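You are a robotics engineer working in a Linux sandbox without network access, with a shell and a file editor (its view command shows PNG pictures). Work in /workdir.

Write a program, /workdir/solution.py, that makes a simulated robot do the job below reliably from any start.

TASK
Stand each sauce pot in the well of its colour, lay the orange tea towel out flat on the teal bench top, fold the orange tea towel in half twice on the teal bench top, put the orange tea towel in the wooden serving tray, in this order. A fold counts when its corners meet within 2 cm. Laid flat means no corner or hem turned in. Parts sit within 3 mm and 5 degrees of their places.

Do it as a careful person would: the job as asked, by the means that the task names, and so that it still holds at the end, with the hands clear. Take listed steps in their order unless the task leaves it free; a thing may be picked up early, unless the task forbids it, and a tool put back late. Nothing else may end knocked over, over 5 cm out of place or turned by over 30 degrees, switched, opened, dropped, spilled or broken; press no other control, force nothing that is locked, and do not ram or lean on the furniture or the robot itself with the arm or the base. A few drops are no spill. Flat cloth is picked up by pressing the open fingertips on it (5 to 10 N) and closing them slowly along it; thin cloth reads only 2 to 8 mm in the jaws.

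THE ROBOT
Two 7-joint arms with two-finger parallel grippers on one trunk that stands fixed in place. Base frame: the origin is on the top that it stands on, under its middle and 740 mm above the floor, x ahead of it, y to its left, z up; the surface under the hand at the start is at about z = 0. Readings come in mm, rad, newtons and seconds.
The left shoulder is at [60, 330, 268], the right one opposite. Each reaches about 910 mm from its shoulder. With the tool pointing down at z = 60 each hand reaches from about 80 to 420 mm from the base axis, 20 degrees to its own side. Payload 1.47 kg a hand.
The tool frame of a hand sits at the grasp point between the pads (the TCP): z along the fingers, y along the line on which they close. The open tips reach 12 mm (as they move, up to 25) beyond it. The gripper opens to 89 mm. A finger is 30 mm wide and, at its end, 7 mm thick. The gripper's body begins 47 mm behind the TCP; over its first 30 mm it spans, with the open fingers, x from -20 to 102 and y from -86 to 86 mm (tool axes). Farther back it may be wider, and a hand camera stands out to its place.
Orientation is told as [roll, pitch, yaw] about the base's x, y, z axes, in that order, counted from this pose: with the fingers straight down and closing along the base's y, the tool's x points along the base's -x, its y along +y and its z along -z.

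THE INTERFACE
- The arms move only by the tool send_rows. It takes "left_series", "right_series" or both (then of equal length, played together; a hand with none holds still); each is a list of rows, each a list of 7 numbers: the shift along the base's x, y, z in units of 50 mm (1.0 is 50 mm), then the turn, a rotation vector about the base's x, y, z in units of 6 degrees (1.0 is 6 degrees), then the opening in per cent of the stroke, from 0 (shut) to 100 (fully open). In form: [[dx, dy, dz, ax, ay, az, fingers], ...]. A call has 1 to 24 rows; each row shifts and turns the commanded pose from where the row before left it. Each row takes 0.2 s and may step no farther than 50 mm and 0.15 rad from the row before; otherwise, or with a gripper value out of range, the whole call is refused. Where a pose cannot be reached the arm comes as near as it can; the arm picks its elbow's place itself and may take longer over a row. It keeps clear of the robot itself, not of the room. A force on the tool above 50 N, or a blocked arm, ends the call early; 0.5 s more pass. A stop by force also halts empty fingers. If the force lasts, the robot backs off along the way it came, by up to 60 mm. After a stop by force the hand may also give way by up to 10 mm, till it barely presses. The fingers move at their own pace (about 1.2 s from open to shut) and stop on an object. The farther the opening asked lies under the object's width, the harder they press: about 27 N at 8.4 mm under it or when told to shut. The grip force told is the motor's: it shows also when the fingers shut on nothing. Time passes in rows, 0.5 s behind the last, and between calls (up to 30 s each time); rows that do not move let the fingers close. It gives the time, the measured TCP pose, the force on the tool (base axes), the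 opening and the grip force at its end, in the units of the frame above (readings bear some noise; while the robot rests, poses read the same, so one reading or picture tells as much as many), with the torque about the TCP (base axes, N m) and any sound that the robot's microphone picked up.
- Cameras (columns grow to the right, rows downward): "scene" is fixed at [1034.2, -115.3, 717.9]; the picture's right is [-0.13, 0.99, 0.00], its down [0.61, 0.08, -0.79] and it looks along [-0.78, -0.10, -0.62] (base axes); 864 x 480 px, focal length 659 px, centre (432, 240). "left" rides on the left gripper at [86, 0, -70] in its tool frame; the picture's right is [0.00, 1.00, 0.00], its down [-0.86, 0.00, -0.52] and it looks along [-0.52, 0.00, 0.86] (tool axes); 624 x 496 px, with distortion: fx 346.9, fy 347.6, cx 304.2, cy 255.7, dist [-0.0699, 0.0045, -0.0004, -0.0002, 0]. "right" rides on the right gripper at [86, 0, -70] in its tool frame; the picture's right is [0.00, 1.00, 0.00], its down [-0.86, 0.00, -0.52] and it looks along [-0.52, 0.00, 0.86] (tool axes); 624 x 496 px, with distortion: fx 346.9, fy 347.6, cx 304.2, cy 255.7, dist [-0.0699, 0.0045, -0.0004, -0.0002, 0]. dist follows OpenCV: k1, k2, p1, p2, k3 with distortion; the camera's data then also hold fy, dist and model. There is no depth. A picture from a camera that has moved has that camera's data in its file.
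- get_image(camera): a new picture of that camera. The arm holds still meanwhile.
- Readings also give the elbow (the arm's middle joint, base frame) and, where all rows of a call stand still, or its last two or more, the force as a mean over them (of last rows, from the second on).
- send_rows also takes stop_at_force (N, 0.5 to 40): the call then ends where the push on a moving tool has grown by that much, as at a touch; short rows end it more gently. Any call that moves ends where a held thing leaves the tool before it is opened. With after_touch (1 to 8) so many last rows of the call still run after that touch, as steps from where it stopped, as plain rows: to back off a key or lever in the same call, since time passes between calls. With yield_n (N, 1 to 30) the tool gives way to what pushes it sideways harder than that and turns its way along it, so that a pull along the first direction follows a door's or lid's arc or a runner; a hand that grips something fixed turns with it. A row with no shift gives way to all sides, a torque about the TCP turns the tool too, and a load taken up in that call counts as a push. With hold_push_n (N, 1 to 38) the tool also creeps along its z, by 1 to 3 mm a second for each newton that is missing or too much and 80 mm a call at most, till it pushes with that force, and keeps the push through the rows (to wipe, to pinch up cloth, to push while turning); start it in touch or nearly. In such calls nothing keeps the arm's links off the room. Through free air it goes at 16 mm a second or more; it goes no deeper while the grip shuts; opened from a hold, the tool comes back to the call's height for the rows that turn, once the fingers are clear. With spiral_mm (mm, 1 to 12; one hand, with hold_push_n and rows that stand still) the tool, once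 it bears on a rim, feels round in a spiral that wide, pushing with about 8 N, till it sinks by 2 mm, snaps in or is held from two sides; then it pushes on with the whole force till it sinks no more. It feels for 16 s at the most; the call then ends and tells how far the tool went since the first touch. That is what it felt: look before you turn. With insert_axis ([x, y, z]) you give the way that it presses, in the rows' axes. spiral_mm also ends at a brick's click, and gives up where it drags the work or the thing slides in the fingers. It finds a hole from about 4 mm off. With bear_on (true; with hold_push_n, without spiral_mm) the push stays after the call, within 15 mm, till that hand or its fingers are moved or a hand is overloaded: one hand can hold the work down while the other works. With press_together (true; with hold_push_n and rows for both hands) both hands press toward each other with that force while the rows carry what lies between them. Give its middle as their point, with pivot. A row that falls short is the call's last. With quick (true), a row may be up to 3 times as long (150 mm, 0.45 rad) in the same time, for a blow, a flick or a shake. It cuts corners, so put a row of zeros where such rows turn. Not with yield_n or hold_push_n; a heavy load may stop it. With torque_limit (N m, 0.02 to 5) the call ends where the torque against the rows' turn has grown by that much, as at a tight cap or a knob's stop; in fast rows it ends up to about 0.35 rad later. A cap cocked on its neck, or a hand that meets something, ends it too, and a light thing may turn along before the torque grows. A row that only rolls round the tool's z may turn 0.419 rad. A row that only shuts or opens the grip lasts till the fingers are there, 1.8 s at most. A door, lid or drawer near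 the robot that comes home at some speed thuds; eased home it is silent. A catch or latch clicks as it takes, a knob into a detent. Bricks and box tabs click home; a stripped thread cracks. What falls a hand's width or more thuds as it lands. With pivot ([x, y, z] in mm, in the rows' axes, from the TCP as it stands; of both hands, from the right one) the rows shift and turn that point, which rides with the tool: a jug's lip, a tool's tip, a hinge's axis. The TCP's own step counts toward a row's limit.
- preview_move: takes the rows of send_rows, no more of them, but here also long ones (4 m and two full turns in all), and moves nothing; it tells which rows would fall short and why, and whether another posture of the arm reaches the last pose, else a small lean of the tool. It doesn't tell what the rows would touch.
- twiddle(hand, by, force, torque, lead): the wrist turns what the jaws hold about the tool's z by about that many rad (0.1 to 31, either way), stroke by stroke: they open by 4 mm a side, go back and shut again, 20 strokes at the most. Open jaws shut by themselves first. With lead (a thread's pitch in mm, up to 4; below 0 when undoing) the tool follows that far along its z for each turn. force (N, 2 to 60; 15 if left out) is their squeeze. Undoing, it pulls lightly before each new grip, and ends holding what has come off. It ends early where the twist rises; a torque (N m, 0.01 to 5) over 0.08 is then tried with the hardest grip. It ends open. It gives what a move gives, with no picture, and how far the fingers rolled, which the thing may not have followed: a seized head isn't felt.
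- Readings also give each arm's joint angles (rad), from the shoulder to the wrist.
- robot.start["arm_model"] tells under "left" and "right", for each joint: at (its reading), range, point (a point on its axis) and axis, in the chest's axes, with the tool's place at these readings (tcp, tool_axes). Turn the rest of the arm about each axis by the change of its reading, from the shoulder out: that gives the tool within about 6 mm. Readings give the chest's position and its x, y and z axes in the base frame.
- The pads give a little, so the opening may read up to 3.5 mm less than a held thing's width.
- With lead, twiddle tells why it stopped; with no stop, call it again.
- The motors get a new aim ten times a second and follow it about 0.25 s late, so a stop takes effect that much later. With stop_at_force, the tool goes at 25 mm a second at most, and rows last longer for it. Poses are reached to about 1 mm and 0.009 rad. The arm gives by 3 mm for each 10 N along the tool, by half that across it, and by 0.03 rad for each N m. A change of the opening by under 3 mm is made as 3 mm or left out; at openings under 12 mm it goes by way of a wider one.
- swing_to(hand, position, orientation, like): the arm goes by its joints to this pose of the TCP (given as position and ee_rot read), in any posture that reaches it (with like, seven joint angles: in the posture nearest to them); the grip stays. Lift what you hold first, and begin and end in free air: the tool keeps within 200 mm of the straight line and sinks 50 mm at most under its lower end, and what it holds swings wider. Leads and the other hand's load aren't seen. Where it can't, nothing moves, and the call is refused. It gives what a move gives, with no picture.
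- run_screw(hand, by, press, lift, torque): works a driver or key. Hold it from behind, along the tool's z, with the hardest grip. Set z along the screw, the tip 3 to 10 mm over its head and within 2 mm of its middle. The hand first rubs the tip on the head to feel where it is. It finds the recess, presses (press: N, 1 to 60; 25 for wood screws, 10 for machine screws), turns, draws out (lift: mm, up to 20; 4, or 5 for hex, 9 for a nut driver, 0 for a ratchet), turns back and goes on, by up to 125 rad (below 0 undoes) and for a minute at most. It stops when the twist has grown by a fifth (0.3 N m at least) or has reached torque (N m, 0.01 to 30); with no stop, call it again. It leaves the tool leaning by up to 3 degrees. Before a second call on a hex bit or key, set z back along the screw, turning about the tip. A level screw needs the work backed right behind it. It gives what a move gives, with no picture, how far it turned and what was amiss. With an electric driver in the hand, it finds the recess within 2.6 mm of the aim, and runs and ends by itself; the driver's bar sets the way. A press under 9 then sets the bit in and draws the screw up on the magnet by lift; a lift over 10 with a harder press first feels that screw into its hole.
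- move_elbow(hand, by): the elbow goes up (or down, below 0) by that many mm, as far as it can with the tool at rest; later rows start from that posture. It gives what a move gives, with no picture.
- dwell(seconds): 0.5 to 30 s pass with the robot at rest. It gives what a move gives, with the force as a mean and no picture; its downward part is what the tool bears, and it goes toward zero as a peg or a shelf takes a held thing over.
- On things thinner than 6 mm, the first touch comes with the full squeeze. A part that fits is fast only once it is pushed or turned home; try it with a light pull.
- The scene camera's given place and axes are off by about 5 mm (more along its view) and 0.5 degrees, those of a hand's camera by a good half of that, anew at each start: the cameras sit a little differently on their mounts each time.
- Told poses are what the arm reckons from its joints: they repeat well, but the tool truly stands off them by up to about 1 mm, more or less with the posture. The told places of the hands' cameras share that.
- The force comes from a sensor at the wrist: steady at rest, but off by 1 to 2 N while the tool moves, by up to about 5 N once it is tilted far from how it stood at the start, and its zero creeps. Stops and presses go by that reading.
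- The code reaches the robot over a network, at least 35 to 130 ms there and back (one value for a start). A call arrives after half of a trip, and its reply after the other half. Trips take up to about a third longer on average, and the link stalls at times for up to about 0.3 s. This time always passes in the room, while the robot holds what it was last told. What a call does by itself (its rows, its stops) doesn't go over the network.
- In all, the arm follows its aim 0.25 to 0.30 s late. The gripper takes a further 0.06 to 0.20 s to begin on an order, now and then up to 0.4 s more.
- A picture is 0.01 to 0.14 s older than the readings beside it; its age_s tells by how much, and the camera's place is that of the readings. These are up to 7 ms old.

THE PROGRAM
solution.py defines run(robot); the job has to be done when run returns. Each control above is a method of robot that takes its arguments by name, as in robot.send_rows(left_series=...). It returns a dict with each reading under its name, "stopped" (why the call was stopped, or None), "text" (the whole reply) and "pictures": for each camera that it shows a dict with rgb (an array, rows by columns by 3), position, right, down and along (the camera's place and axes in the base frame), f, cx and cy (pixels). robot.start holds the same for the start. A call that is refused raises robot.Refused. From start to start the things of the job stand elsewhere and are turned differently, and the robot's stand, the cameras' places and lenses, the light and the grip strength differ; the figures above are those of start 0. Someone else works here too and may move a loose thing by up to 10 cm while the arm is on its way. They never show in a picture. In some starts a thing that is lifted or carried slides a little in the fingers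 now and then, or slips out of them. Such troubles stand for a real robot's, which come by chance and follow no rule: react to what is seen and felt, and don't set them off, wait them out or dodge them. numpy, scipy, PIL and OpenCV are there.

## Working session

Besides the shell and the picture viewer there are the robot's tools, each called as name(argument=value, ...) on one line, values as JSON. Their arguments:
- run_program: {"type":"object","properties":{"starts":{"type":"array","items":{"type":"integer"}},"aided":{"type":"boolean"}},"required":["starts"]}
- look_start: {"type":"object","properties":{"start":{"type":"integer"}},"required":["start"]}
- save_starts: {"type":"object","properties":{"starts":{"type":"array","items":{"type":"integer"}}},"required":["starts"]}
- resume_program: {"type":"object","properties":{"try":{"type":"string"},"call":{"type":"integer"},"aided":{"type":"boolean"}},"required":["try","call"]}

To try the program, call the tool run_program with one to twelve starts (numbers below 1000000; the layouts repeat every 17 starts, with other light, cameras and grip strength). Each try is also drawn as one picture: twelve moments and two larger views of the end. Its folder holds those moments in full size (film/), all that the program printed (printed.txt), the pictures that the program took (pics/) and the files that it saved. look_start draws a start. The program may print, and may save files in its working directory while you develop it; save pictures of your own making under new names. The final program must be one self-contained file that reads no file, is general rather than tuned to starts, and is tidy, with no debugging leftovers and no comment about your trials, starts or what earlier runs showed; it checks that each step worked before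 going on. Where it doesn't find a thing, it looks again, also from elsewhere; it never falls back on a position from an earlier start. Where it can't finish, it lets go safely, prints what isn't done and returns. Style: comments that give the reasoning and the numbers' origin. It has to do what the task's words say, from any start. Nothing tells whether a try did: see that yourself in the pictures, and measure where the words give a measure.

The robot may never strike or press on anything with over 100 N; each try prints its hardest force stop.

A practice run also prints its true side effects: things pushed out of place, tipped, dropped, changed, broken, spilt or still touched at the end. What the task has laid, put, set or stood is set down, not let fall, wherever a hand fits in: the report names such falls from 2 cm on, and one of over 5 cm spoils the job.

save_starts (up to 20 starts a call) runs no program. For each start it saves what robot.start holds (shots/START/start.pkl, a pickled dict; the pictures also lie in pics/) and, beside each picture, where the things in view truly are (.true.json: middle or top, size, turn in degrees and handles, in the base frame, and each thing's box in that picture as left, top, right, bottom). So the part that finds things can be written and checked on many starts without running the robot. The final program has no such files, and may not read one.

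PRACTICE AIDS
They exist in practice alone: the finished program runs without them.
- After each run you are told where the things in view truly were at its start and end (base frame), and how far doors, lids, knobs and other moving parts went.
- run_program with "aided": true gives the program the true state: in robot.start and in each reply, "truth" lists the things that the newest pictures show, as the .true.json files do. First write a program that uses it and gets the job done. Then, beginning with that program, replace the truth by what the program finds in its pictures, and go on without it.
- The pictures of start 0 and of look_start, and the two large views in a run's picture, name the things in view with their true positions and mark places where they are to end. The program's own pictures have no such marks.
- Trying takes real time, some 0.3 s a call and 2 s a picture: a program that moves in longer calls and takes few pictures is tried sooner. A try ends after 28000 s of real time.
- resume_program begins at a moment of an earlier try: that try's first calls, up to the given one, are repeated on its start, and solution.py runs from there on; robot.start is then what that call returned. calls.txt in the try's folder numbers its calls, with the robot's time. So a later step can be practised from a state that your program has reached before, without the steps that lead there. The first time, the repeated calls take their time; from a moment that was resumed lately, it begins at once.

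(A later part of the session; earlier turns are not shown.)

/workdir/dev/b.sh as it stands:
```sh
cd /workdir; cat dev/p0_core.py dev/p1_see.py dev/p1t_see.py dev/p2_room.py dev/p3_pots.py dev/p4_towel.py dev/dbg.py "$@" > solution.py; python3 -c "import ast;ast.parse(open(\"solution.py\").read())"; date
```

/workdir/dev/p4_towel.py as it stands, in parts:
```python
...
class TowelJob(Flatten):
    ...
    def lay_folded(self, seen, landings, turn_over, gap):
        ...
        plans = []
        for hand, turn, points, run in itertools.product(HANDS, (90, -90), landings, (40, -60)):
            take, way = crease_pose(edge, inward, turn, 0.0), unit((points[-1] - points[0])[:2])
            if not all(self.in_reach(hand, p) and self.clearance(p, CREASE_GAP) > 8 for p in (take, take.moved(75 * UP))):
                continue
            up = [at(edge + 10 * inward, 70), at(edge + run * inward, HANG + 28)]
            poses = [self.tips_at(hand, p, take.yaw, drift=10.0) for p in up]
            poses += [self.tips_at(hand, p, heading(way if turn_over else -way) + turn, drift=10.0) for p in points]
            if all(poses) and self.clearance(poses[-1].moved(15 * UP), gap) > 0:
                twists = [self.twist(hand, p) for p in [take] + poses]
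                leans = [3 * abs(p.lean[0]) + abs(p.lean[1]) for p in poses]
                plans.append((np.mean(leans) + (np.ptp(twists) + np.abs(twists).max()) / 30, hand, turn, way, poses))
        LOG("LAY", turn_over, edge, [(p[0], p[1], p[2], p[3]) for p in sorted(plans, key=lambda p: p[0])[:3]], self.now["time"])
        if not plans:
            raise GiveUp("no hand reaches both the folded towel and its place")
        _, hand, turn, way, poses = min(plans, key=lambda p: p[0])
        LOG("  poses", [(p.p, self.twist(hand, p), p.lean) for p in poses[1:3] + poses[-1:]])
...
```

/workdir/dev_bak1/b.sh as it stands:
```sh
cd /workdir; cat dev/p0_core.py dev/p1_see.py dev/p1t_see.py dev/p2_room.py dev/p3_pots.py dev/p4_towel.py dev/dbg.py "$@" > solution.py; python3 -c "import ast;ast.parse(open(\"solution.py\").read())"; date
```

```bash
cd /workdir; cat dev/p1t_see.py dev/dbg.py dev/e8.py dev/e4.py; cat dev/mock.py
```

```text
# --------------------------------------------------------- finding the towel

# Measured in pictures of the towel lying flat: its sides, and how far inside a long and
# a short hem a pale stripe runs.
LONG, SHORT = 400.0, 280.0
STRIPE_IN, STRIPE_PITCH = (19.5, 39.0), 39.0

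# The sides point away from the corner; the cloth lies anticlockwise from the first.
Corner = namedtuple("Corner", "place sides angle crooked")
Hem = namedtuple("Hem", "marks first last score")   # the axes there: along it, and inward
Tip = namedtuple("Tip", "place spot plain")


def disc(radius):
    return cv2.getStructuringElement(cv2.MORPH_ELLIPSE, (2 * radius + 1,) * 2)


def line_through(points):
    """A point on the best line, and its direction from the first point to the last."""
    way = np.linalg.svd(points - points.mean(axis=0))[2][0]
    return points.mean(axis=0), way * np.sign(way @ (points[-1] - points[0]))


def crossing(p, a, q, b):
    return p + a * np.linalg.lstsq(np.c_[a, -b], q - p, rcond=None)[0][0]


def find_heap(views, bench, tray):
    """The crumpled towel as two posts to keep off, a wide low and a narrow high one."""
    grid = Grid(bench.min(axis=0), bench.max(axis=0), 4.0)
    orange = (grid.share(views, "orange", 25.0) > 0.3) & (depth_in(tray.footprint, grid.xy) < -10)
    points = outline(ndimage.binary_opening(ndimage.binary_closing(orange, iterations=3), iterations=2))
    if len(points) < 40:
        return []
    middle, radius = cv2.minEnclosingCircle(grid.place(points[:, ::-1]).astype(np.float32))
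    return [(*middle, 0.9 * radius, 0, 40), (*middle, 0.5 * radius, 0, 90)]


class Outline:
    """The towel's outline on the level z, within the polygon `region`, from one picture:
    a point every 2 mm, anticlockwise. `free` tells where bare bench shows just outside
    it, so that it is the cloth's edge there and not that of something hiding the cloth.
    Wood is close to the towel's colour: all that `tray` hides is left out, and without a
    tray to leave out, the towel is taken to lie on wood and only its orange counts."""

    def __init__(self, view, region, tray, z=2.0):
        self.view, self.z = view, z
        grid = Grid(region.min(axis=0), region.max(axis=0), 1.5)
        allowed = depth_in(region, grid.xy) > 0
        if tray is not None:
            foot, eye = tray.footprint, view.origin
            tops = eye[:2] + (foot - eye[:2]) * (eye[2] - z) / (eye[2] - WALL_Z)
            allowed &= depth_in(cv2.convexHull(np.r_[foot, tops].astype(np.float32))[:, 0], grid.xy) < -6
        orange, cloth = (((view.sample(view.mask[m], at(grid.xy, z)) > 0.5) & allowed).astype(np.uint8)
                         for m in ("orange", "cloth"))
        orange = cv2.morphologyEx(orange, cv2.MORPH_OPEN, np.ones((2, 2), np.uint8)) & orange
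        mask = cv2.morphologyEx(orange, cv2.MORPH_CLOSE, disc(6))
        if tray is not None:
            # The pale stripes count only beside orange: the arms have nearly their colour.
            mask = cv2.morphologyEx(mask | cloth & cv2.dilate(orange, disc(9)), cv2.MORPH_CLOSE, disc(2))
        border = outline(cv2.morphologyEx(mask, cv2.MORPH_OPEN, disc(2)))
        self.found = len(border) > 60
        if not self.found:
            return
        self.cells = grid.xy[cv2.fillPoly(np.zeros_like(mask), [border], 1) > 0]
        self.share = len(self.cells) * grid.cell ** 2 / (LONG * SHORT)   # of the flat towel's area
        self.middle = self.cells.mean(axis=0)
        points = ndimage.gaussian_filter1d(grid.place(border[:, ::-1]), 1.0, axis=0, mode="wrap")
        if cv2.contourArea(points.astype(np.float32), oriented=True) < 0:
            points = points[::-1]
        run = np.cumsum(np.linalg.norm(points - np.roll(points, 1, axis=0), axis=1))
        even = np.arange(0.0, run[-1], 2.0)
        points = np.stack([np.interp(even, run, c, period=run[-1]) for c in points.T], axis=1)
        along = np.roll(points, -2, axis=0) - np.roll(points, 2, axis=0)
        self.outward = -left_of(along) / np.maximum(np.linalg.norm(along, axis=1, keepdims=True), 1e-6)
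        self.points = points + grid.cell / 2 * self.outward   # the border ran through the cells' middles
        teal = view.sample(view.mask["teal"], at(self.points + 6 * self.outward, z))
        self.free = ndimage.uniform_filter1d(teal, 7, mode="wrap") > 0.35

    def nearest(self, place):
        return int(np.linalg.norm(self.points - place, axis=1).argmin())

    def depth(self, place):
        """How far a place lies inside the outline; below 0 outside."""
        return cv2.pointPolygonTest(self.points.astype(np.float32), tuple(map(float, place)), True)

    def stretch(self, i, first, last):
        """The outline from `first` to `last` mm past its point i; before it below 0."""
        return self.points[(i + np.linspace(first / 2, last / 2, 24).round().astype(int)) % len(self.points)]

    @cached_property
    def corners(self):
        """Where the outline turns outward by 35 degrees or more within 30 mm either way."""
        points, count = self.points, len(self.points)
        ahead, behind = (np.roll(points, k, axis=0) - points for k in (-15, 15))
        angles = np.degrees(np.arctan2(*behind.T[::-1]) - np.arctan2(*ahead.T[::-1])) % 360
        sharpest = ndimage.minimum_filter1d(angles, 25, mode="wrap")
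        corners = []
        for i in np.nonzero((angles == sharpest) & (angles < 145))[0]:
            if self.free[(i + np.arange(-18, 19)) % count].mean() < 0.85:
                continue
            parts = self.stretch(i, 6, 52), self.stretch(i, -6, -52)
            (p, a), (q, b) = map(line_through, parts)
            meet = crossing(p, a, q, b)
            crooked = float(np.std(parts[0] @ left_of(a)) + np.std(parts[1] @ left_of(b)))
            corners.append(Corner(meet if dist(meet, points[i]) < 12 else points[i], (a, b),
                                  (heading(b) - heading(a)) % 360, crooked))
        return corners

    @cached_property
    def box(self):
        """The tightest rectangle round it: middle, direction of the long side, size."""
        middle, size, yaw = cv2.minAreaRect(self.points.astype(np.float32))
        return np.array(middle), yaw + 90 * (size[0] < size[1]), np.array(sorted(size, reverse=True))

    @cached_property
    def frame(self):
        """That rectangle's corners, anticlockwise; the first two share a long side."""
        return rectangle(*self.box)

    @cached_property
    def spans(self):
        """The cloth's length and its width, each on seven lines spread over the rectangle."""
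        middle, yaw, size = self.box
        local = (self.points - middle) @ direction([yaw, yaw + 90]).T
        return np.array([[np.ptp(local[np.abs(local[:, 1 - k] - line) < 2.5, k])
                          for line in np.linspace(-1, 1, 7) * max(size[1 - k] / 2 - 25, 0)] for k in (0, 1)])

    @cached_property
    def cuts(self):
        """How much of each corner is missing: how far the cloth stays from where its two
        sides would meet. Unlike the rectangle's corner, that holds for skewed cloth too."""
        cuts = []
        for i in map(self.nearest, self.frame):
            meet = crossing(*line_through(self.stretch(i, 35, 110)), *line_through(self.stretch(i, -35, -110)))
            cuts.append(dist(meet, self.points[self.nearest(meet)]))
        return np.array(cuts)

    def axis(self, toward):
        """The direction of its length that points more or less that way."""
        return direction(self.box[1]) * np.copysign(1.0, direction(self.box[1]) @ toward)

    def end(self, way):
        """The middle of the side of its rectangle that faces `way`, on the cloth's edge."""
        middle = self.box[0]
        near = np.abs((self.points - middle) @ left_of(way)) < 15
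        return middle + ((self.points[near] - middle) @ way).max() * way

    def hem_share(self, a, b, stripe_in):
        """How much of the outline from a anticlockwise to b is a true hem and not a fold,
        told by the pale stripe that runs `stripe_in` mm inside a hem."""
        i = self.nearest(a)
        part = self.stretch(i, 20, 2 * ((self.nearest(b) - i) % len(self.points)) - 20)
        inside = part[:, None] + np.outer(stripe_in + np.array([-2.5, 0, 2.5]), left_of(unit(b - a)))
        orange = self.view.sample(self.view.mask["orange"], at(inside, self.z))
        return float((orange.min(axis=1) < 0.3).mean())

    def weave(self, origin, along, inward, turns, span, cell):
        """Fits the stripes of flat cloth in a patch beside a hem. The patch's `cell` is
        given along the hem and inward, from a corner or a stripe's end at `origin`. It may
        shift by `span` mm and turn. Returns the correlation, the origin and the turn."""
        u, v = Grid(*np.transpose(cell), 3.0).xy.reshape(-1, 2).T
        near = np.minimum(*(np.abs(x % STRIPE_PITCH - STRIPE_PITCH / 2) for x in (u + STRIPE_PITCH / 2, v)))
        stripes = (9.0 - near).clip(0, 6)   # 12 mm wide, and blurred
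        stripes = unit(stripes - stripes.mean())
        shifts = Grid((-span, -span), (span + 1, span + 1), 2.0).xy.reshape(-1, 2)
        fits = []
        for turn in turns:
            axes = np.array([along, inward]) @ direction([turn, turn + 90])
            pale = self.view.sample(self.view.pale, at(origin + shifts[:, None] + np.c_[u, v] @ axes, self.z)).clip(0.5, 0.9)
            pale -= pale.mean(axis=1, keepdims=True)
            scores = pale @ stripes / (np.linalg.norm(pale, axis=1) + 0.2)
            fits.append((float(scores.max()), origin + shifts[scores.argmax()], axes))
        return max(fits, key=lambda f: f[0])

    def face(self):
        """How well the stripes of one flat piece cover its rectangle, counted from a corner."""
        frame, cell = self.frame, [(10, side - 20) for side in self.box[2]]
        return max(self.weave(frame[k], unit(frame[k ^ 1] - frame[k]), unit(frame[3 - k] - frame[k]), (-2, 0, 2), 10, cell)[0]
                   for k in range(4))

    @cached_property
    def hems(self):
        """The long hems that start at a true corner, told from a fold's corner by the
        stripes, each followed from stripe to stripe as far as it lies flat and uncovered."""
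        hems = []
        for corner in self.corners:
            a, b = corner.sides
            middle = heading(unit(a) + unit(b))
            fits = [self.weave(corner.place, *direction([middle - s, middle + s]), range(-15, 16, 5), 6, ((13, 62), (9, 50)))
                    for s in (45, -45)]
            score, origin, axes = max(fits, key=lambda f: f[0])
            if score < 0.72 or abs(corner.angle - 90) > 30:
                continue
            marks, first = [origin, origin + STRIPE_PITCH * axes[0]], axes
            while len(marks) < 10:
                fit, place, turned = self.weave(marks[-1] + STRIPE_PITCH * axes[0], *axes, (-6, -3, 0, 3, 6), 4, ((-26, 20), (8, 38)))
                # Where the stripes run on beyond it, the line is no hem.
                if fit < 0.75 or self.weave(place, *turned, (0,), 0, ((-26, 20), (-38, -8)))[0] > 0.7:
                    break
                marks.append(place)
                axes = turned
            hems.append(Hem(np.array(marks), first, axes, score))
        return hems

    def tip(self, way, near=None):
        """The end that lies farthest along `way`, of those within 60 mm of `near` if that
        is given: its place, the middle of the cloth 28 mm in from it, and whether it is
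        in plain view."""
        astray = 0 if near is None else np.linalg.norm(self.points - near, axis=1) > 60
        i = (self.points @ way - 1e4 * astray).argmax()
        ring = self.cells[np.abs(np.linalg.norm(self.cells - self.points[i], axis=1) - 28) < 6]
        plain = self.free[(i + np.arange(-10, 11)) % len(self.free)].mean() > 0.6
        return Tip(self.points[i], ring.mean(axis=0) if len(ring) else self.middle, plain)

    def still_fits(self, view):
        """Whether a later picture agrees with this outline to 8 mm, as far as it shows it."""
        inner, outer = (at(self.points[self.free] + d * self.outward[self.free], self.z) for d in (-8, 8))
        cloth, bench = view.mask["orange"], view.mask["teal"]
        agree = view.sample(cloth, inner).sum() + view.sample(bench, outer).sum()
        differ = view.sample(bench, inner).sum() + view.sample(cloth, outer).sum()
        return differ < 0.15 * agree + 5

import time as _time, traceback as _tb
np.set_printoptions(precision=2, suppress=True, linewidth=200)
def _f(x):
    if isinstance(x, (float, np.floating)): return '%.3g' % x if abs(x) < 100 else '%.0f' % x
    if isinstance(x, np.ndarray):
        m = np.abs(x).max() if x.size else 0
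        return str(np.round(x.astype(float), 2).tolist() if m < 5 else np.round(x.astype(float), 1).tolist() if m < 100 else np.round(x).astype(int).tolist()).replace(' ', '')
    if isinstance(x, (tuple, list)): return '(' + ' '.join(map(_f, x)) + ')'
    if isinstance(x, dict): return '{' + ' '.join(_f(np.array(v) if isinstance(v, list) else v) for v in x.values()) + '}'
    return str(x)
def LOG(*a):
    with open('log.txt', 'a') as f: print(*map(_f, a), file=f)
def truth(a, name):
    r = [x for x in a.now.get('truth') or [] if name in x['name']]
    return r[0] if r else None
def TRUE(a, name):
    t = truth(a, {'red': 'chilli', 'white': 'garlic', 'green': 'mint', 'yellow': 'mango'}.get(name, name))
    return t and {k: v for k, v in t.items() if k in (('own_corners', 'lies_open', 'top_z') if name == 'towel' else ('centre', 'tilt'))}
def DEBUG_LOOK(a, cam='scene'):
    if a.aided: a.look(cam); LOG('  scene', '#%d' % a.pics, a.calls, TRUE(a, 'towel'), [a.opening(h) for h in HANDS])
def DEBUG_LIMIT(a):
    if a.now['time'] > T_LIMIT: raise GiveUp('time')
T_LIMIT = 950
class Dbg(TowelJob):
    calls = 0
    def note(self, reply):
        self.calls += 1
        if reply.get('stopped') and 'as was asked' not in reply['stopped']: LOG('   STOP', self.calls, reply['stopped'][:110])
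        for h in HANDS:
            if reply.get(h + '_elbow', [0])[0] < -100: LOG('   ELBOW', self.calls, h, np.array(reply[h + '_elbow']))
        return super().note(reply)
    def reaches(self, paths):
        self.calls += 1
        series = self.rows(paths, step=400.0, row_turn=1.5)
        try: text = self.robot.preview_move(**{h + "_series": r for h, r in series.items()})['text']
        except self.robot.Refused as e: text = 'short REFUSED ' + str(e)
        r = 'short' not in text
        if not r: LOG('   short', self.calls, [(h, p[-1].p, p[-1].yaw, p[-1].lean) for h, p in paths.items()], text[:260].replace('\n', ' '))
        return r
    pics = 0
    def look(self, camera):
        self.pics += 1
        return super().look(camera)
    def travel(self, hand, goal, *a, **k):
        r = super().travel(hand, goal, *a, **k)
        if not r: LOG('   no travel', self.calls, hand, self.pose(hand).p, goal.p, goal.yaw, goal.lean)
        return r
    def move(self, paths, step=48.0, **o):
        r = super().move(paths, step, **o)
        for h, p in paths.items():
            g = p if isinstance(p, Pose) else p[-1]
            if not r and self.off(h, g) > 8: LOG('   OFF', self.calls, h, self.pose(h).p, g.p, g.yaw, g.lean)
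        return r
def main(robot, *steps):
    j = Dbg(robot); j.aided = bool(robot.start.get('truth'))
    try:
        for s in steps: s(j)
    except GiveUp as e: LOG('GIVEUP', e); print('GIVEUP', e)
    except Exception: LOG(_tb.format_exc()); print(_tb.format_exc()[-300:])
    j.drop_all() if hasattr(j, 'lead') else None
    for h in HANDS: j.park(h)
    LOG('done', j.now['time'], _time.process_time())
class Fake:
    def __init__(s, mid, size): s.box = (mid, 90., np.array(size))
    axis = Outline.axis
    def end(s, way): return s.box[0] + way * s.box[2][0] / 2
def run(robot):
    j = Dbg(robot); j.aided = False; j.survey(); j.well_colours = list(COLOURS); j.pots = {c: (w, FLOOR_Z) for c, w in j.wells.items()}
    j.choose_sides(); j.stand_pots = lambda: None; j.come_down = lambda *a: False; j.start_afresh = lambda s: None
    j.fold_across(Fake(j.middle, (396, 140)))
    for f, mid, o in ((j.turn_over, j.middle - 100 * j.side, -j.side), (j.put_in_tray, j.middle - 27 * j.side, j.side)):
        j.open_end = o
        try: f(Fake(mid, (202, 145)))
        except GiveUp as e: LOG(e)
    os = __import__('os'); os.system("grep -E '^(area|FOLD|LAY|  poses|no hand)' log.txt")
def run(robot):
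    main(robot, Dbg.survey, Dbg.calibrate, Dbg.stand_pots, Dbg.do_towel)
"""Crude kinematic stand-in for the robot: only for catching programming errors."""
import sys, pickle, json, numpy as np, cv2, runpy, os
from scipy.spatial.transform import Rotation as Rot
G = runpy.run_path('/workdir/solution.py'); View=G['View']; at=G['at']; direction=G['direction']; rectangle=G['rectangle']
R0=np.diag([-1.,1,-1])
COL={'red':(195,85,77),'white':(238,238,228),'green':(108,160,95),'yellow':(220,183,80)}
SAID=set()
def once(*a):
    if (a[0],a[1]//15) not in SAID: SAID.add((a[0],a[1]//15)); print(*a)
class Cloth:
    def __init__(s,c,k):
        s.n=(16,11); U=np.stack(np.meshgrid(np.linspace(-199,199,16),np.linspace(-134,134,11),indexing='ij'),-1).reshape(-1,2); s.U=U
        a=k*1.1; W=U@direction([a*57,a*57+90]); s.X=at(c+np.c_[50*np.sin(W[:,0]/70)+.1*W[:,1],90*np.sin(W[:,1]/90)+.1*W[:,0]],1.)
        if os.environ.get('FLAT'): s.X=at(np.array([355,-340.])+U[:,::-1]*(1.04,1),1.)
        s.D=np.linalg.norm(U[:,None]-U,axis=2); s.I,s.J=np.nonzero(np.triu(s.D<40,1)); s.L=s.D[s.I,s.J]; s.pin={}
    def step(s,tips):
        if not s.pin and s.X[:,2].max()<3: return
        X=s.X; N=len(X)
        for _ in range(8):
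            X[:,2]=np.maximum(X[:,2]-12,1)
            for it in range(8):
                d=X[s.J]-X[s.I]; l=np.linalg.norm(d,axis=1)+1e-6; e=(l-s.L)/l; air=(X[s.I,2]>3)|(X[s.J,2]>3); c=(np.where(e>0,e,np.maximum(e,-1)*.5*air))[:,None]*d*.22
                w=np.where(X[:,2]>3,1,.5)
                for k in range(3): X[:,k]+=w*(np.bincount(s.I,c[:,k],N)-np.bincount(s.J,c[:,k],N))
                for h,(i,o) in s.pin.items():
                    d=X-tips[h]; l=np.linalg.norm(d,axis=1)+1e-6; X[:]=tips[h]+d*np.minimum(1,s.D[i]/l)[:,None]
                for h,(i,o) in s.pin.items(): X[i]=tips[h]
                X[:,2]=np.maximum(X[:,2],1)
    def taut(s,tips):
        return len(s.pin)==2 and np.linalg.norm(tips['left']-tips['right'])>s.D[s.pin['left'][0],s.pin['right'][0]]
class Robot:
    class Refused(Exception): pass
    def __init__(s,k):
        s.start=pickle.load(open(f'/workdir/shots/{k}/start.pkl','rb')); s.t=0; s.calls=0
        T={x['name']:x for x in json.load(open(f'/workdir/shots/{k}/pics/000_scene.true.json'))['things']}
        s.p={h:np.array(s.start[h+'_position']) for h in('left','right')}; s.R={h:R0.copy() for h in s.p}; s.g={h:89. for h in s.p}
        s.pots={c:at(T[n+' sauce pot']['centre'],0) for c,n in zip(COL,('chilli','garlic','mint','mango'))}
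        s.tray=G['Tray'](T['serving tray']['top'][:2],T['serving tray']['yaw']+90); s.held={}
        s.bench=rectangle(np.array(T.get('teal bench top',{'top':[180,50]})['top'][:2]),0,np.array([690,1290]))
        s.ch={h:G['Chain'](s.start['arm_model'][h],np.array(s.start['chest position'])) for h in s.p}; s.q={h:np.array(s.start[h+'_joint angles']) for h in s.p}; s.rear=0; s.swings=0
        s.cloth=Cloth(np.array(T['orange tea towel']['centre'][:2]),k)
    def reply(s,stopped=None):
        r={'stopped':stopped,'text':'every row is in reach','time':s.t,'pictures':{},'truth':[{'name':'towel','own_corners':s.cloth.X[[0,10,165,175]].round().tolist()}]}; s.calls+=1
        for h in s.p:
            y=330 if h=='left' else -330
            tw=G['wrap'](G['Pose'].of(s.p[h],s.R[h]).yaw-G['heading'](s.p[h][:2]-[60,y])-180)
            r.update({h+'_position':s.p[h].round(1).tolist(),h+'_ee_rot':Rot.from_matrix(s.R[h]@R0).as_euler('xyz').tolist(),h+'_opening':s.g[h],h+'_contact_force':[0,0,0],h+'_mean force':[0,0,0],h+'_gripper_force':0,h+'_elbow':s.ch[h].state(s.q[h])[0][3].tolist(),h+'_joint angles':s.q[h].tolist()})
        return r
    def send_rows(s,left_series=None,right_series=None,**k):
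        json.dumps([left_series,right_series,k])
        if left_series and right_series: assert len(left_series)==len(right_series)
        for n in range(len(left_series or right_series)):
            for h,rows in (('left',left_series),('right',right_series)):
                if rows is None: continue
                assert 1<=len(rows)<=24
                r=rows[n]
                q=3 if k.get('quick') else 1
                assert np.linalg.norm(r[:3])<=q and np.radians(6*np.linalg.norm(r[3:6]))<=.15*q and 0<=r[6]<=100,r
                s.p[h]=s.p[h]+50*np.array(r[:3]); s.R[h]=Rot.from_rotvec(6*np.array(r[3:6]),degrees=True).as_matrix()@s.R[h]
                s.q[h]=s.ch[h].solve(s.q[h],s.p[h],s.R[h])[0]; P,A,t,_=s.ch[h].state(s.q[h]); s.rear=min(s.rear,G['elbow_rear'](P[3,0],A[3,0]))
                if np.linalg.norm(t-s.p[h])>8: once('ik',s.calls,h,s.p[h].round(),t.round())
                if (s.q[h]<s.ch[h].range[:,0]).any() or (s.q[h]>s.ch[h].range[:,1]).any(): once('limit',s.calls,h,np.degrees(s.q[h]).round())
                g=r[6]*.89
                if g>36: s.held.pop(h,None)
                elif h not in s.held:
                    for c,p in s.pots.items():
                        if np.linalg.norm(p+[0,0,56]-s.p[h])<15: s.held[h]=(c,s.R[h].T@(p-s.p[h]))
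                tip=s.p[h]+25*s.R[h][:,2]
                if g>10: s.cloth.pin.pop(h,None)
                elif g<1 and s.g[h]>5 and h not in s.held:
                    d=np.linalg.norm(s.cloth.X-tip,axis=1)
                    if d.min()<28: s.cloth.pin[h]=(d.argmin(),0)
                s.g[h]=33. if h in s.held else max(g,(6. if os.environ.get('FLAT') else 3.)*(h in s.cloth.pin))
                if h in s.held: s.pots[s.held[h][0]]=s.p[h]+s.R[h]@s.held[h][1]
            tips={h:s.p[h]+25*s.R[h][:,2] for h in s.p}; s.cloth.step(tips)
            if k.get('stop_at_force')==3 and s.cloth.taut(tips): return s.reply('as was asked')
            if np.linalg.norm(s.p['left']-s.p['right'])<170: once('hands close',s.calls,s.p)
        s.t+=.2*len(left_series or right_series)+.6
        return s.reply()
    def preview_move(s,left_series=None,right_series=None,**k):
        if len(left_series or right_series)>24: print('long preview'); raise s.Refused()
        return s.reply()
    def dwell(s,seconds): return s.reply()
    def swing_to(s,hand,position,orientation,like=None):
        s.p[hand]=np.array(position); s.R[hand]=Rot.from_euler('xyz',orientation).as_matrix()@R0; q=np.array(like)
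        for _ in range(6): q=s.ch[hand].solve(q,s.p[hand],s.R[hand])[0]
        s.q[hand]=q; s.t+=1.5; s.swings+=1; return s.reply()
    def get_image(s,camera):
        p=dict(s.start['pictures'][camera])
        if camera!='scene':
            R=s.R[camera]; p.update(position=s.p[camera]+R@[86,0,-70],right=R@[0,1,0],down=R@[-.8556,0,-.5176],along=R@[-.5176,0,.8556])
        v=View(p); im=np.zeros_like(p['rgb']); im[:]=(110,120,60)
        def poly(P,c,dense=False):
            if dense: P=np.concatenate([np.linspace(a,b,40) for a,b in zip(P,np.roll(P,-1,0))])
            u=v.project(P); u=u[u[:,0]>-9000]
            if len(u)>2: cv2.fillPoly(im,[cv2.convexHull((u*16).astype(np.int32))],c,cv2.LINE_AA,4)
        poly(at(s.bench,0),(88,130,130),True); poly(at(s.tray.footprint,5),(120,97,68),True)
        poly(at(rectangle(s.tray.middle,s.tray.yaw,np.array([240,194])),16),(163,131,93),True); C=direction(np.arange(0,360,10.))
        X=s.cloth.X.reshape(16,11,3)
        for i in range(15):
            for j in range(10): poly(X[i:i+2,j:j+2].reshape(4,3),(190,118,70))
        for c,w in zip(COL,s.tray.wells): poly(at(w+23*C,24),COL[c]); poly(at(w+19*C,24),(120,97,68))
        for c,q in sorted(s.pots.items(),key=lambda i:-np.linalg.norm(i[1]-v.origin)): poly(np.r_[at(q[:2]+17.3*C,max(q[2],24*(q[2]>3))),at(q[:2]+17.3*C,q[2]+60)],COL[c])
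        p['rgb']=im; cv2.imwrite('%03d.jpg'%s.calls,im[:,:,::-1]); r=s.reply(); r['pictures']={camera:p}; return r
os.makedirs('/tmp/mock'+os.environ.get('M','')+'',exist_ok=True); os.chdir('/tmp/mock'+os.environ.get('M','')+'')
for k in sys.argv[1:]:
    os.system('rm -f /tmp/mock'+os.environ.get('M','')+'/*')
    r=Robot(int(k)); G['run'](r); print(k,'t=%.0f'%r.t,r.calls,'swings',r.swings,'rear %.0f'%r.rear,os.popen('grep -cE "^(plan|relay)" log.txt; grep -E "GIVEUP|FENCE|no travel|no hover|UNREACH|no pinch|Error" log.txt|head -6; tail -1 log.txt').read().replace('\n','; '),[round(float(np.linalg.norm(r.pots[c][:2]-w)),1) for c,w in zip(COL,r.tray.wells)])
```

```bash
cd /workdir; sed -i 's/self.clearance(poses\[-1\].moved(15 \* UP), gap) > 0/self.clearance(poses[-1].moved(25 * UP), gap) > 0/' dev/p4_towel.py; sh dev/b.sh dev/e8.py; (OMP_NUM_THREADS=1 M=a python3 dev/mock.py 0 1 2 3 4 5 6 7 8 > /tmp/a.txt 2>&1 & OMP_NUM_THREADS=1 M=b python3 dev/mock.py 9 10 11 12 13 14 15 16 > /tmp/b.txt 2>&1; wait); cat /tmp/a.txt /tmp/b.txt | cut -c1-260
```

```text
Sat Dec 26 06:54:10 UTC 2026
area 1 [381,-399] 64.2 53.7
FOLD ((2.26 right 180)) [381,-597] [381,-201] 10.4
LAY True [381,-400] ((3.04 right 90 [0.0,1.0]) (3.04 right 90 [0.0,1.0])) 10.4
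  poses (([381,-360,244] 5.36 [0.0,0.0]) ([381,-619,239] 42 [0.0,0.0]) ([381,-289,35] -7.26 [0.0,0.0]))
LAY False [381,-271] ((4.06 left -90 [0.54,0.84]) (6.79 right -90 [-0.54,-0.84]) (7.02 right -90 [-0.54,-0.84])) 12
  poses (([381,-211,244] 59.3 [0.0,0.0]) ([218,-148,244] 38.8 [0.0,0.0]) ([379,100,41] 2.77 [0.0,0.0]))
area 1 [366,-244] 23.1 3.6
FOLD ((2.53 right 180)) [366,-442] [366,-46] 10.4
LAY True [366,-245] ((2.96 right 90 [0.0,1.0]) (2.96 right 90 [0.0,1.0])) 10.4
  poses (([366,-205,244] -22.2 [0.0,0.0]) ([366,-464,239] 23.7 [0.0,0.0]) ([366,-134,35] -32.6 [0.0,0.0]))
LAY False [366,-116] ((7.88 left -90 [-0.28,0.96]) (7.99 left -90 [-0.28,0.96]) (19.8 left 90 [0.28,-0.96])) 12
  poses (([366,-56,244] 51.6 [0.0,0.0]) ([349,179,244] 43.5 [0.0,0.0]) ([268,464,41] -16.7 [0.0,0.0]))
area 1 [351,-329] 14 0
FOLD ((2.38 right 180)) [351,-527] [351,-131] 10.4
LAY True [351,-330] ((4.54 right 90 [0.0,1.0]) (4.56 right 90 [0.0,1.0])) 10.4
  poses (([353,-290,244] -7.87 [3.96,0.55]) ([351,-549,239] 36.9 [0.0,0.0]) ([351,-219,35] -20.9 [0.0,0.0]))
LAY False [351,-201] ((1.98 right -90 [-0.75,0.66]) (2.4 right -90 [-0.75,0.66]) (5.61 left -90 [-0.75,0.66])) 12
  poses (([351,-241,244] -17 [0.0,0.0]) ([469,51,244] 6.01 [0.0,0.0]) ([246,245,41] -23.1 [0.0,0.0]))
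area 1 [351,-354] 11.5 0
FOLD ((2.34 right 180)) [351,-552] [351,-156] 10.4
LAY True [351,-355] ((3.21 right 90 [0.0,1.0]) (4.57 right 90 [0.0,1.0])) 10.4
  poses (([351,-415,244] 16.3 [0.0,0.0]) ([351,-574,239] 40 [0.0,0.0]) ([351,-244,35] -16.5 [0.0,0.0]))
LAY False [351,-226] ((10.2 left -90 [-0.12,0.99]) (11.6 left -90 [-0.12,0.99]) (17.4 left 90 [0.12,-0.99])) 12
  poses (([351,-166,244] 59.6 [0.0,0.0]) ([320,168,244] 39 [0.0,0.0]) ([284,461,41] -23.4 [0.0,0.0]))
area 1 [366,-369] 27.6 18.6
FOLD () [366,-567] [366,-171] 10.4
LAY True [366,-370] ((3.12 right 90 [0.0,1.0]) (3.12 right 90 [0.0,1.0])) 10.4
  poses (([366,-330,244] -0.0375 [0.0,0.0]) ([366,-589,239] 40.2 [0.0,0.0]) ([366,-259,35] -13.1 [0.0,0.0]))
LAY False [366,-241] () 12
no hand reaches both the folded towel and its place
area 1 [346,-292] 24.1 3.6
FOLD ((2.46 right 180)) [346,-490] [346,-94] 10.4
LAY True [346,-293] ((4.44 right 90 [0.0,1.0]) (4.48 right 90 [0.0,1.0])) 10.4
  poses (([348,-353,244] 4.6 [3.99,-0.32]) ([346,-512,239] 32.5 [0.0,0.0]) ([346,-182,35] -27.4 [0.0,0.0]))
LAY False [346,-164] ((11.7 left 90 [-0.07,-1.0]) (11.8 left 90 [-0.07,-1.0]) (17.7 left -90 [0.07,1.0])) 12
  poses (([346,-204,244] -118 [0.0,0.0]) ([309,544,244] -44.7 [0.0,0.0]) ([294,305,41] 2.1 [4.0,-0.15]))
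area 1 [351,-329] 14 0
FOLD ((2.38 right 180)) [351,-527] [351,-131] 10.4
LAY True [351,-330] ((4.54 right 90 [0.0,1.0]) (4.56 right 90 [0.0,1.0])) 10.4
  poses (([353,-290,244] -7.85 [3.96,0.55]) ([351,-549,239] 37 [0.0,0.0]) ([351,-219,35] -20.9 [0.0,0.0]))
LAY False [351,-201] ((4.49 left -90 [0.45,0.89]) (4.57 left -90 [0.45,0.89]) (5.4 right -90 [0.45,0.89])) 12
  poses (([351,-141,244] 58.3 [0.0,0.0]) ([207,-14,244] 39.9 [0.0,0.0]) ([341,250,41] -11.1 [0.0,0.0]))
area 1 [331,-307] 34.5 12
FOLD () [331,-505] [331,-109] 10.4
LAY True [331,-308] ((8.81 right 90 [0.0,1.0]) (8.85 right 90 [0.0,1.0])) 10.4
  poses (([334,-368,244] 7.94 [7.9,-1.1]) ([331,-527,239] 36 [0.0,0.0]) ([331,-197,35] -26.2 [0.0,0.0]))
LAY False [331,-179] ((3.87 right -90 [-0.97,0.24]) (5.47 right -90 [-0.97,0.24]) (6.15 left 90 [-0.97,0.24])) 12
  poses (([331,-119,244] -37.9 [0.0,0.0]) ([508,7,244] 39.1 [0.0,0.0]) ([276,64,41] 14.8 [0.0,0.0]))
area 1 [351,-354] 11.5 0
FOLD ((2.34 right 180)) [351,-552] [351,-156] 10.4
LAY True [351,-355] ((3.21 right 90 [0.0,1.0]) (4.57 right 90 [0.0,1.0])) 10.4
  poses (([351,-415,244] 16.3 [0.0,0.0]) ([351,-574,239] 40 [0.0,0.0]) ([351,-244,35] -16.4 [0.0,0.0]))
LAY False [351,-226] ((5.49 right -90 [0.33,0.95]) (7.47 right -90 [0.33,0.95]) (15.2 right -90 [-0.33,-0.95])) 12
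  poses (([351,-166,244] -29.4 [0.0,0.0]) ([199,102,244] -91.2 [0.0,0.0]) ([276,328,41] -90.8 [0.0,0.0]))
0 t=16 18 swings 2 rear -113 0;   poses (([381,-211,244] 59.3 [0.0,0.0]) ([218,-148,244] 38.8 [0.0,0.0]) ([379,100,41] 2.77 [0.0,0.0]));  [188.7, 494.4, 294.3, 232.8]
1 t=16 18 swings 2 rear -113 0;   poses (([366,-56,244] 51.6 [0.0,0.0]) ([349,179,244] 43.5 [0.0,0.0]) ([268,464,41] -16.7 [0.0,0.0]));  [512.8, 337.8, 245.6, 198.2]
2 t=12 16 swings 2 rear -113 0;   poses (([351,-241,244] -17 [0.0,0.0]) ([469,51,244] 6.01 [0.0,0.0]) ([246,245,41] -23.1 [0.0,0.0]));  [598.7, 442.3, 403.7, 161.4]
3 t=16 18 swings 2 rear -113 0;   poses (([351,-166,244] 59.6 [0.0,0.0]) ([320,168,244] 39 [0.0,0.0]) ([284,461,41] -23.4 [0.0,0.0]));  [884.0, 621.2, 474.2, 300.6]
4 t=12 16 swings 2 rear -113 0; no hand reaches both the folded towel and its place;  [575.8, 720.6, 477.3, 818.4]
5 t=16 18 swings 2 rear -113 0;   poses (([346,-204,244] -118 [0.0,0.0]) ([309,544,244] -44.7 [0.0,0.0]) ([294,305,41] 2.1 [4.0,-0.15]));  [508.2, 306.7, 513.3, 103.9]
6 t=16 18 swings 2 rear -113 0;   poses (([351,-141,244] 58.3 [0.0,0.0]) ([207,-14,244] 39.9 [0.0,0.0]) ([341,250,41] -11.1 [0.0,0.0]));  [270.1, 143.5, 285.5, 587.7]
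7 t=12 16 swings 2 rear -113 0;   poses (([331,-119,244] -37.9 [0.0,0.0]) ([508,7,244] 39.1 [0.0,0.0]) ([276,64,41] 14.8 [0.0,0.0]));  [190.8, 664.7, 234.7, 445.6]
8 t=12 16 swings 2 rear -113 0;   poses (([351,-166,244] -29.4 [0.0,0.0]) ([199,102,244] -91.2 [0.0,0.0]) ([276,328,41] -90.8 [0.0,0.0]));  [1005.8, 706.2, 471.3, 681.2]
area 1 [366,-244] 23.1 3.6
FOLD ((2.53 right 180)) [366,-442] [366,-46] 10.4
LAY True [366,-245] ((2.97 right 90 [0.0,1.0]) (2.97 right 90 [0.0,1.0])) 10.4
  poses (([366,-205,244] -22.2 [0.0,0.0]) ([366,-464,239] 23.7 [0.0,0.0]) ([366,-134,35] -32.6 [0.0,0.0]))
LAY False [366,-116] ((5.25 left -90 [-0.73,0.68]) (5.25 left -90 [-0.73,0.68]) (27.6 left 90 [0.73,-0.68])) 12
  poses (([366,-156,244] 57.8 [0.0,0.0]) ([458,250,244] 58.3 [0.0,0.0]) ([243,453,41] 13 [3.9,-0.9]))
area 1 [351,-354] 11.5 0
FOLD ((2.34 right 180)) [351,-552] [351,-156] 10.4
LAY True [351,-355] ((3.22 right 90 [0.0,1.0]) (4.57 right 90 [0.0,1.0])) 10.4
  poses (([351,-415,244] 16.3 [0.0,0.0]) ([351,-574,239] 40 [0.0,0.0]) ([351,-244,35] -16.4 [0.0,0.0]))
LAY False [351,-226] ((14.5 left 90 [-0.98,0.19]) (14.6 left -90 [-0.98,0.19]) (15.6 left 90 [-0.98,0.19])) 12
  poses (([351,-166,244] -120 [0.0,0.0]) ([466,158,244] -78 [0.0,0.0]) ([180,209,40] -55.8 [9.0,13.2]))
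area 1 [366,3] 26.1 3.6
FOLD ((3.49 left 180) (3.84 right 180) (7.98 right 0)) [366,-195] [366,201] 10.4
LAY True [366,2] ((2.87 left 90 [0.0,1.0]) (2.87 left 90 [0.0,1.0]) (3.02 right 90 [0.0,1.0])) 13.4
  poses (([366,42,244] 43.3 [0.0,0.0]) ([366,-217,239] 60.8 [0.0,0.0]) ([366,113,35] 35.3 [0.0,0.0]))
LAY False [366,131] ((4.97 left -90 [-1.0,0.07]) (5.18 left -90 [-1.0,0.07]) (7.81 left 90 [-1.0,0.07])) 15.2
  poses (([366,91,244] 38 [0.0,0.0]) ([443,484,244] 64.1 [0.0,0.0]) ([205,502,41] 36.2 [3.23,-2.36]))
area 1 [314,-259] 36.8 5.8
FOLD ((3.85 right 180)) [314,-457] [314,-61] 10.4
LAY True [314,-260] ((14.4 right 90 [0.0,1.0]) (15.7 right 90 [0.0,1.0])) 10.4
  poses (([317,-219,244] -23.4 [7.3,3.2]) ([315,-480,239] 30.4 [3.45,-2.02]) ([314,-149,35] -35.5 [0.0,0.0]))
LAY False [314,-131] ((3.15 right -90 [0.02,1.0]) (3.78 left -90 [0.02,1.0]) (3.88 left -90 [0.02,1.0])) 12
  poses (([314,-71,244] -45.5 [0.0,0.0]) ([344,36,244] -53.2 [0.0,0.0]) ([348,275,41] -65.5 [0.0,0.0]))
area 1 [314,-326] 22.2 2.18
FOLD ((4.11 right 180)) [314,-524] [314,-128] 10.4
LAY True [314,-327] ((13.2 right 90 [0.0,1.0]) (13.3 right 90 [0.0,1.0])) 10.4
  poses (([319,-286,244] -9.6 [11.8,2.0]) ([314,-546,239] 40.4 [0.0,0.0]) ([314,-216,35] -24.2 [0.0,0.0]))
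LAY False [314,-198] ((10.8 left -90 [0.02,1.0]) (10.8 left -90 [0.02,1.0]) (12.6 left 90 [0.02,1.0])) 12
  poses (([314,-238,244] 65.9 [0.0,0.0]) ([163,-103,244] 75.6 [0.0,0.0]) ([173,188,40] 50.6 [10.2,-12.4]))
area 1 [351,-354] 11.5 0
FOLD ((2.34 right 180)) [351,-552] [351,-156] 10.4
LAY True [351,-355] ((3.21 right 90 [0.0,1.0]) (4.57 right 90 [0.0,1.0])) 10.4
  poses (([351,-415,244] 16.3 [0.0,0.0]) ([351,-574,239] 40 [0.0,0.0]) ([351,-244,35] -16.5 [0.0,0.0]))
LAY False [351,-226] ((2.2 right -90 [-0.44,0.9]) (3.21 left -90 [-0.44,0.9]) (4 right -90 [-0.44,0.9])) 12
  poses (([351,-166,244] -29.4 [0.0,0.0]) ([383,-82,244] -11.5 [0.0,0.0]) ([278,132,41] -38.8 [0.0,0.0]))
area 1 [351,-329] 14 0
FOLD ((2.38 right 180)) [351,-527] [351,-131] 10.4
LAY True [351,-330] ((4.54 right 90 [0.0,1.0]) (4.56 right 90 [0.0,1.0])) 10.4
  poses (([353,-290,244] -7.82 [3.96,0.54]) ([351,-549,239] 37 [0.0,0.0]) ([351,-219,35] -20.9 [0.0,0.0]))
LAY False [351,-201] ((5.83 right -90 [-0.31,0.95]) (6.01 right -90 [-0.31,0.95]) (9.13 left -90 [-0.31,0.95])) 12
  poses (([351,-141,244] -33 [0.0,0.0]) ([345,139,244] -40.7 [0.0,0.0]) ([270,363,41] -55.1 [-4.6,-6.6]))
area 1 [351,-329] 14 0
FOLD ((2.38 right 180)) [351,-527] [351,-131] 10.4
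LAY True [351,-330] ((4.54 right 90 [0.0,1.0]) (4.56 right 90 [0.0,1.0])) 10.4
  poses (([353,-290,244] -7.83 [3.96,0.54]) ([351,-549,239] 37 [0.0,0.0]) ([351,-219,35] -20.9 [0.0,0.0]))
LAY False [351,-201] ((4.19 right -90 [0.05,1.0]) (4.36 right -90 [0.05,1.0]) (9.33 left -90 [0.05,1.0])) 12
  poses (([351,-141,244] -33 [0.0,0.0]) ([265,11,244] -62 [0.0,0.0]) ([280,307,41] -73.9 [0.0,0.0]))
9 t=16 18 swings 2 rear -113 0;   poses (([366,-156,244] 57.8 [0.0,0.0]) ([458,250,244] 58.3 [0.0,0.0]) ([243,453,41] 13 [3.9,-0.9]));  [462.8, 324.0, 218.1, 269.1]
10 t=16 18 swings 2 rear -113 0;   poses (([351,-166,244] -120 [0.0,0.0]) ([466,158,244] -78 [0.0,0.0]) ([180,209,40] -55.8 [9.0,13.2]));  [750.3, 519.4, 735.3, 741.9]
11 t=15 18 swings 2 rear -113 0;   poses (([366,91,244] 38 [0.0,0.0]) ([443,484,244] 64.1 [0.0,0.0]) ([205,502,41] 36.2 [3.23,-2.36]));  [468.9, 486.2, 376.9, 311.4]
12 t=12 16 swings 2 rear -113 0;   poses (([314,-71,244] -45.5 [0.0,0.0]) ([344,36,244] -53.2 [0.0,0.0]) ([348,275,41] -65.5 [0.0,0.0]));  [576.2, 384.6, 355.8, 628.7]
13 t=16 18 swings 2 rear -113 0;   poses (([314,-238,244] 65.9 [0.0,0.0]) ([163,-103,244] 75.6 [0.0,0.0]) ([173,188,40] 50.6 [10.2,-12.4]));  [601.4, 669.2, 399.3, 267.4]
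14 t=12 16 swings 2 rear -113 0;   poses (([351,-166,244] -29.4 [0.0,0.0]) ([383,-82,244] -11.5 [0.0,0.0]) ([278,132,41] -38.8 [0.0,0.0]));  [714.4, 400.8, 426.9, 849.3]
15 t=12 16 swings 2 rear -113 0;   poses (([351,-141,244] -33 [0.0,0.0]) ([345,139,244] -40.7 [0.0,0.0]) ([270,363,41] -55.1 [-4.6,-6.6]));  [798.9, 613.8, 688.5, 468.6]
16 t=12 16 swings 2 rear -113 0;   poses (([351,-141,244] -33 [0.0,0.0]) ([265,11,244] -62 [0.0,0.0]) ([280,307,41] -73.9 [0.0,0.0]));  [590.6, 371.9, 375.3, 204.9]
```

```bash
cd /workdir; for d in runs/033_start*; do echo $d $(( ${d##*start} % 17 )); grep -E "^(survey|area)" $d/log.txt | sed -n '1p;$p' | cut -c1-230; done
```

```text
runs/033_start11 11
survey 17.9 [[-132,-500],[-84,-504],[540,-496],[552,-484],[552,768],[548,784],[536,796],[-124,804],[-144,784],[-148,-440],[-144,-488]] ([290,498] 176) ((399 -136 94.7 0 40) (399 -136 52.6 0 90)) ((red ([220,-20] 0)) (white ([146,3
area 1 [362,-9] 23.5 0
runs/033_start19 2
survey 16.9 [[-140,-648],[456,-648],[536,-644],[548,-632],[552,636],[540,648],[-108,656],[-128,652],[-140,640],[-156,448],[-156,-580],[-152,-636]] ([312,192] 320) ((454 -352 94 0 40) (454 -352 52.2 0 90)) ((red ([12,-231] 0)) (whi
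survey 1220 [[-140,-648],[456,-648],[536,-644],[548,-632],[552,636],[540,648],[-108,656],[-128,652],[-140,640],[-156,448],[-156,-580],[-152,-636]] ([309,192] 319) ((454 -354 92.2 0 40) (454 -354 51.2 0 90)) ((yellow ([382,30] 6)) 
runs/033_start31 14
survey 17 [[-128,-756],[532,-748],[548,-732],[552,272],[548,536],[536,548],[-128,552],[-148,532],[-152,-684],[-148,-736]] ([319,57] 116) ((420 -416 96.9 0 40) (420 -416 53.9 0 90)) ((red ([234,-543] 0)) (white ([345,-193] 0)) (gre
area 1 [358,-351] 11.5 0
runs/033_start34 0
survey 14.9 [[-148,-748],[-116,-752],[488,-744],[528,-740],[540,-728],[548,532],[536,544],[-104,552],[-136,548],[-148,536],[-160,360],[-160,-736]] ([332,31] 236) ((452 -436 86.7 0 40) (452 -436 48.2 0 90)) ((red ([136,-224] 0)) (w
survey 192 [[-148,-748],[-116,-752],[488,-744],[528,-740],[540,-728],[548,532],[536,544],[-104,552],[-136,548],[-148,536],[-160,360],[-160,-736]] ([332,31] 237) ((454 -440 86.6 0 40) (454 -440 48.1 0 90)) ((green ([227,-87] 6)) (r
runs/033_start35 1
survey 17.2 [[-136,-548],[368,-548],[540,-544],[552,-532],[556,716],[552,748],[540,760],[-128,776],[-152,752],[-160,608],[-156,-472],[-152,-524]] ([290,388] 287) ((404 -232 93.9 0 40) (404 -232 52.2 0 90)) ((red ([146,-189] 0)) (w
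area 1 [365,-248] 19.6 0.109
runs/033_start36 2
survey 17.7 [[-136,-648],[536,-648],[548,-636],[548,636],[532,652],[-128,660],[-152,636],[-152,-620],[-148,-636]] ([310,192] 320) ((454 -356 94.4 0 40) (454 -356 52.5 0 90)) ((red ([14,-234] 0)) (white ([179,-247] 0)) (green ([42.
survey 1283 [[-136,-648],[536,-648],[548,-636],[548,636],[532,652],[-128,660],[-152,636],[-152,-620],[-148,-636]] ([310,192] 319) ((452 -356 94.2 0 40) (452 -356 52.3 0 90)) ((yellow ([384,32] 6)) (green ([415,69] 6)) (white ([446
runs/033_start37 3
survey 15.9 [[-132,-756],[540,-748],[552,-736],[552,532],[540,544],[-124,548],[-144,532],[-152,-720],[-148,-740]] ([295,378] 278) ((389 -482 103 0 40) (389 -482 57.1 0 90)) ((red ([118,-609] 0)) (white ([191,-377] 0)) (green ([170
area 1 [358,-351] 11.5 0
runs/033_start39 5
survey 18.9 [[-184,-524],[484,-496],[496,-484],[500,792],[488,804],[-180,816],[-204,792],[-212,-452],[-208,-500]] ([298,394] 266) ((388 -142 108 0 40) (388 -142 59.8 0 90)) ((red ([201,-254] 0)) (white ([146,-26] 0)) (green ([45,-
area 1 [328,-239] 66.7 37.2
runs/033_start41 7
survey 18 [[-136,564],[-156,544],[-160,384],[-152,-740],[-136,-756],[-116,-760],[536,-744],[548,-732],[544,536],[532,548],[500,552]] ([356,47] 165) ((436 -422 104 0 40) (436 -422 57.6 0 90)) ((red ([74,-135] 0)) (white ([66,-591] 
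area 1 [365,-370] 10.7 1.66
runs/033_start45 11
survey 17.2 [[-128,-504],[-84,-508],[540,-500],[552,-488],[556,792],[544,804],[-108,812],[-140,788],[-152,-28],[-148,-460],[-144,-488]] ([295,503] 176) ((408 -142 98.7 0 40) (408 -142 54.8 0 90)) ((red ([222,-25] 0)) (white ([149,
area 1 [373,-208] 23.1 2.58
runs/033_start47 13
survey 16.3 [[-184,412],[-204,392],[-212,240],[-208,-444],[-196,-884],[-176,-900],[440,-896],[484,-884],[500,-860],[492,384],[480,396]] ([160,108] 271) ((367 -589 78.1 0 40) (367 -589 43.4 0 90)) ((red ([104,-632] 0)) (white ([235
area 1 [313,-330] 22 1.96
runs/033_start48 14
survey 14 [[-136,-760],[532,-744],[544,-732],[552,492],[548,532],[536,544],[-124,556],[-152,532],[-160,404],[-156,-740]] ([317,56] 116) ((420 -414 95.3 0 40) (420 -414 52.9 0 90)) ((red ([232,-543] 0)) (white ([344,-191] 0)) (gree
area 1 [365,-370] 10.9 1.86
```

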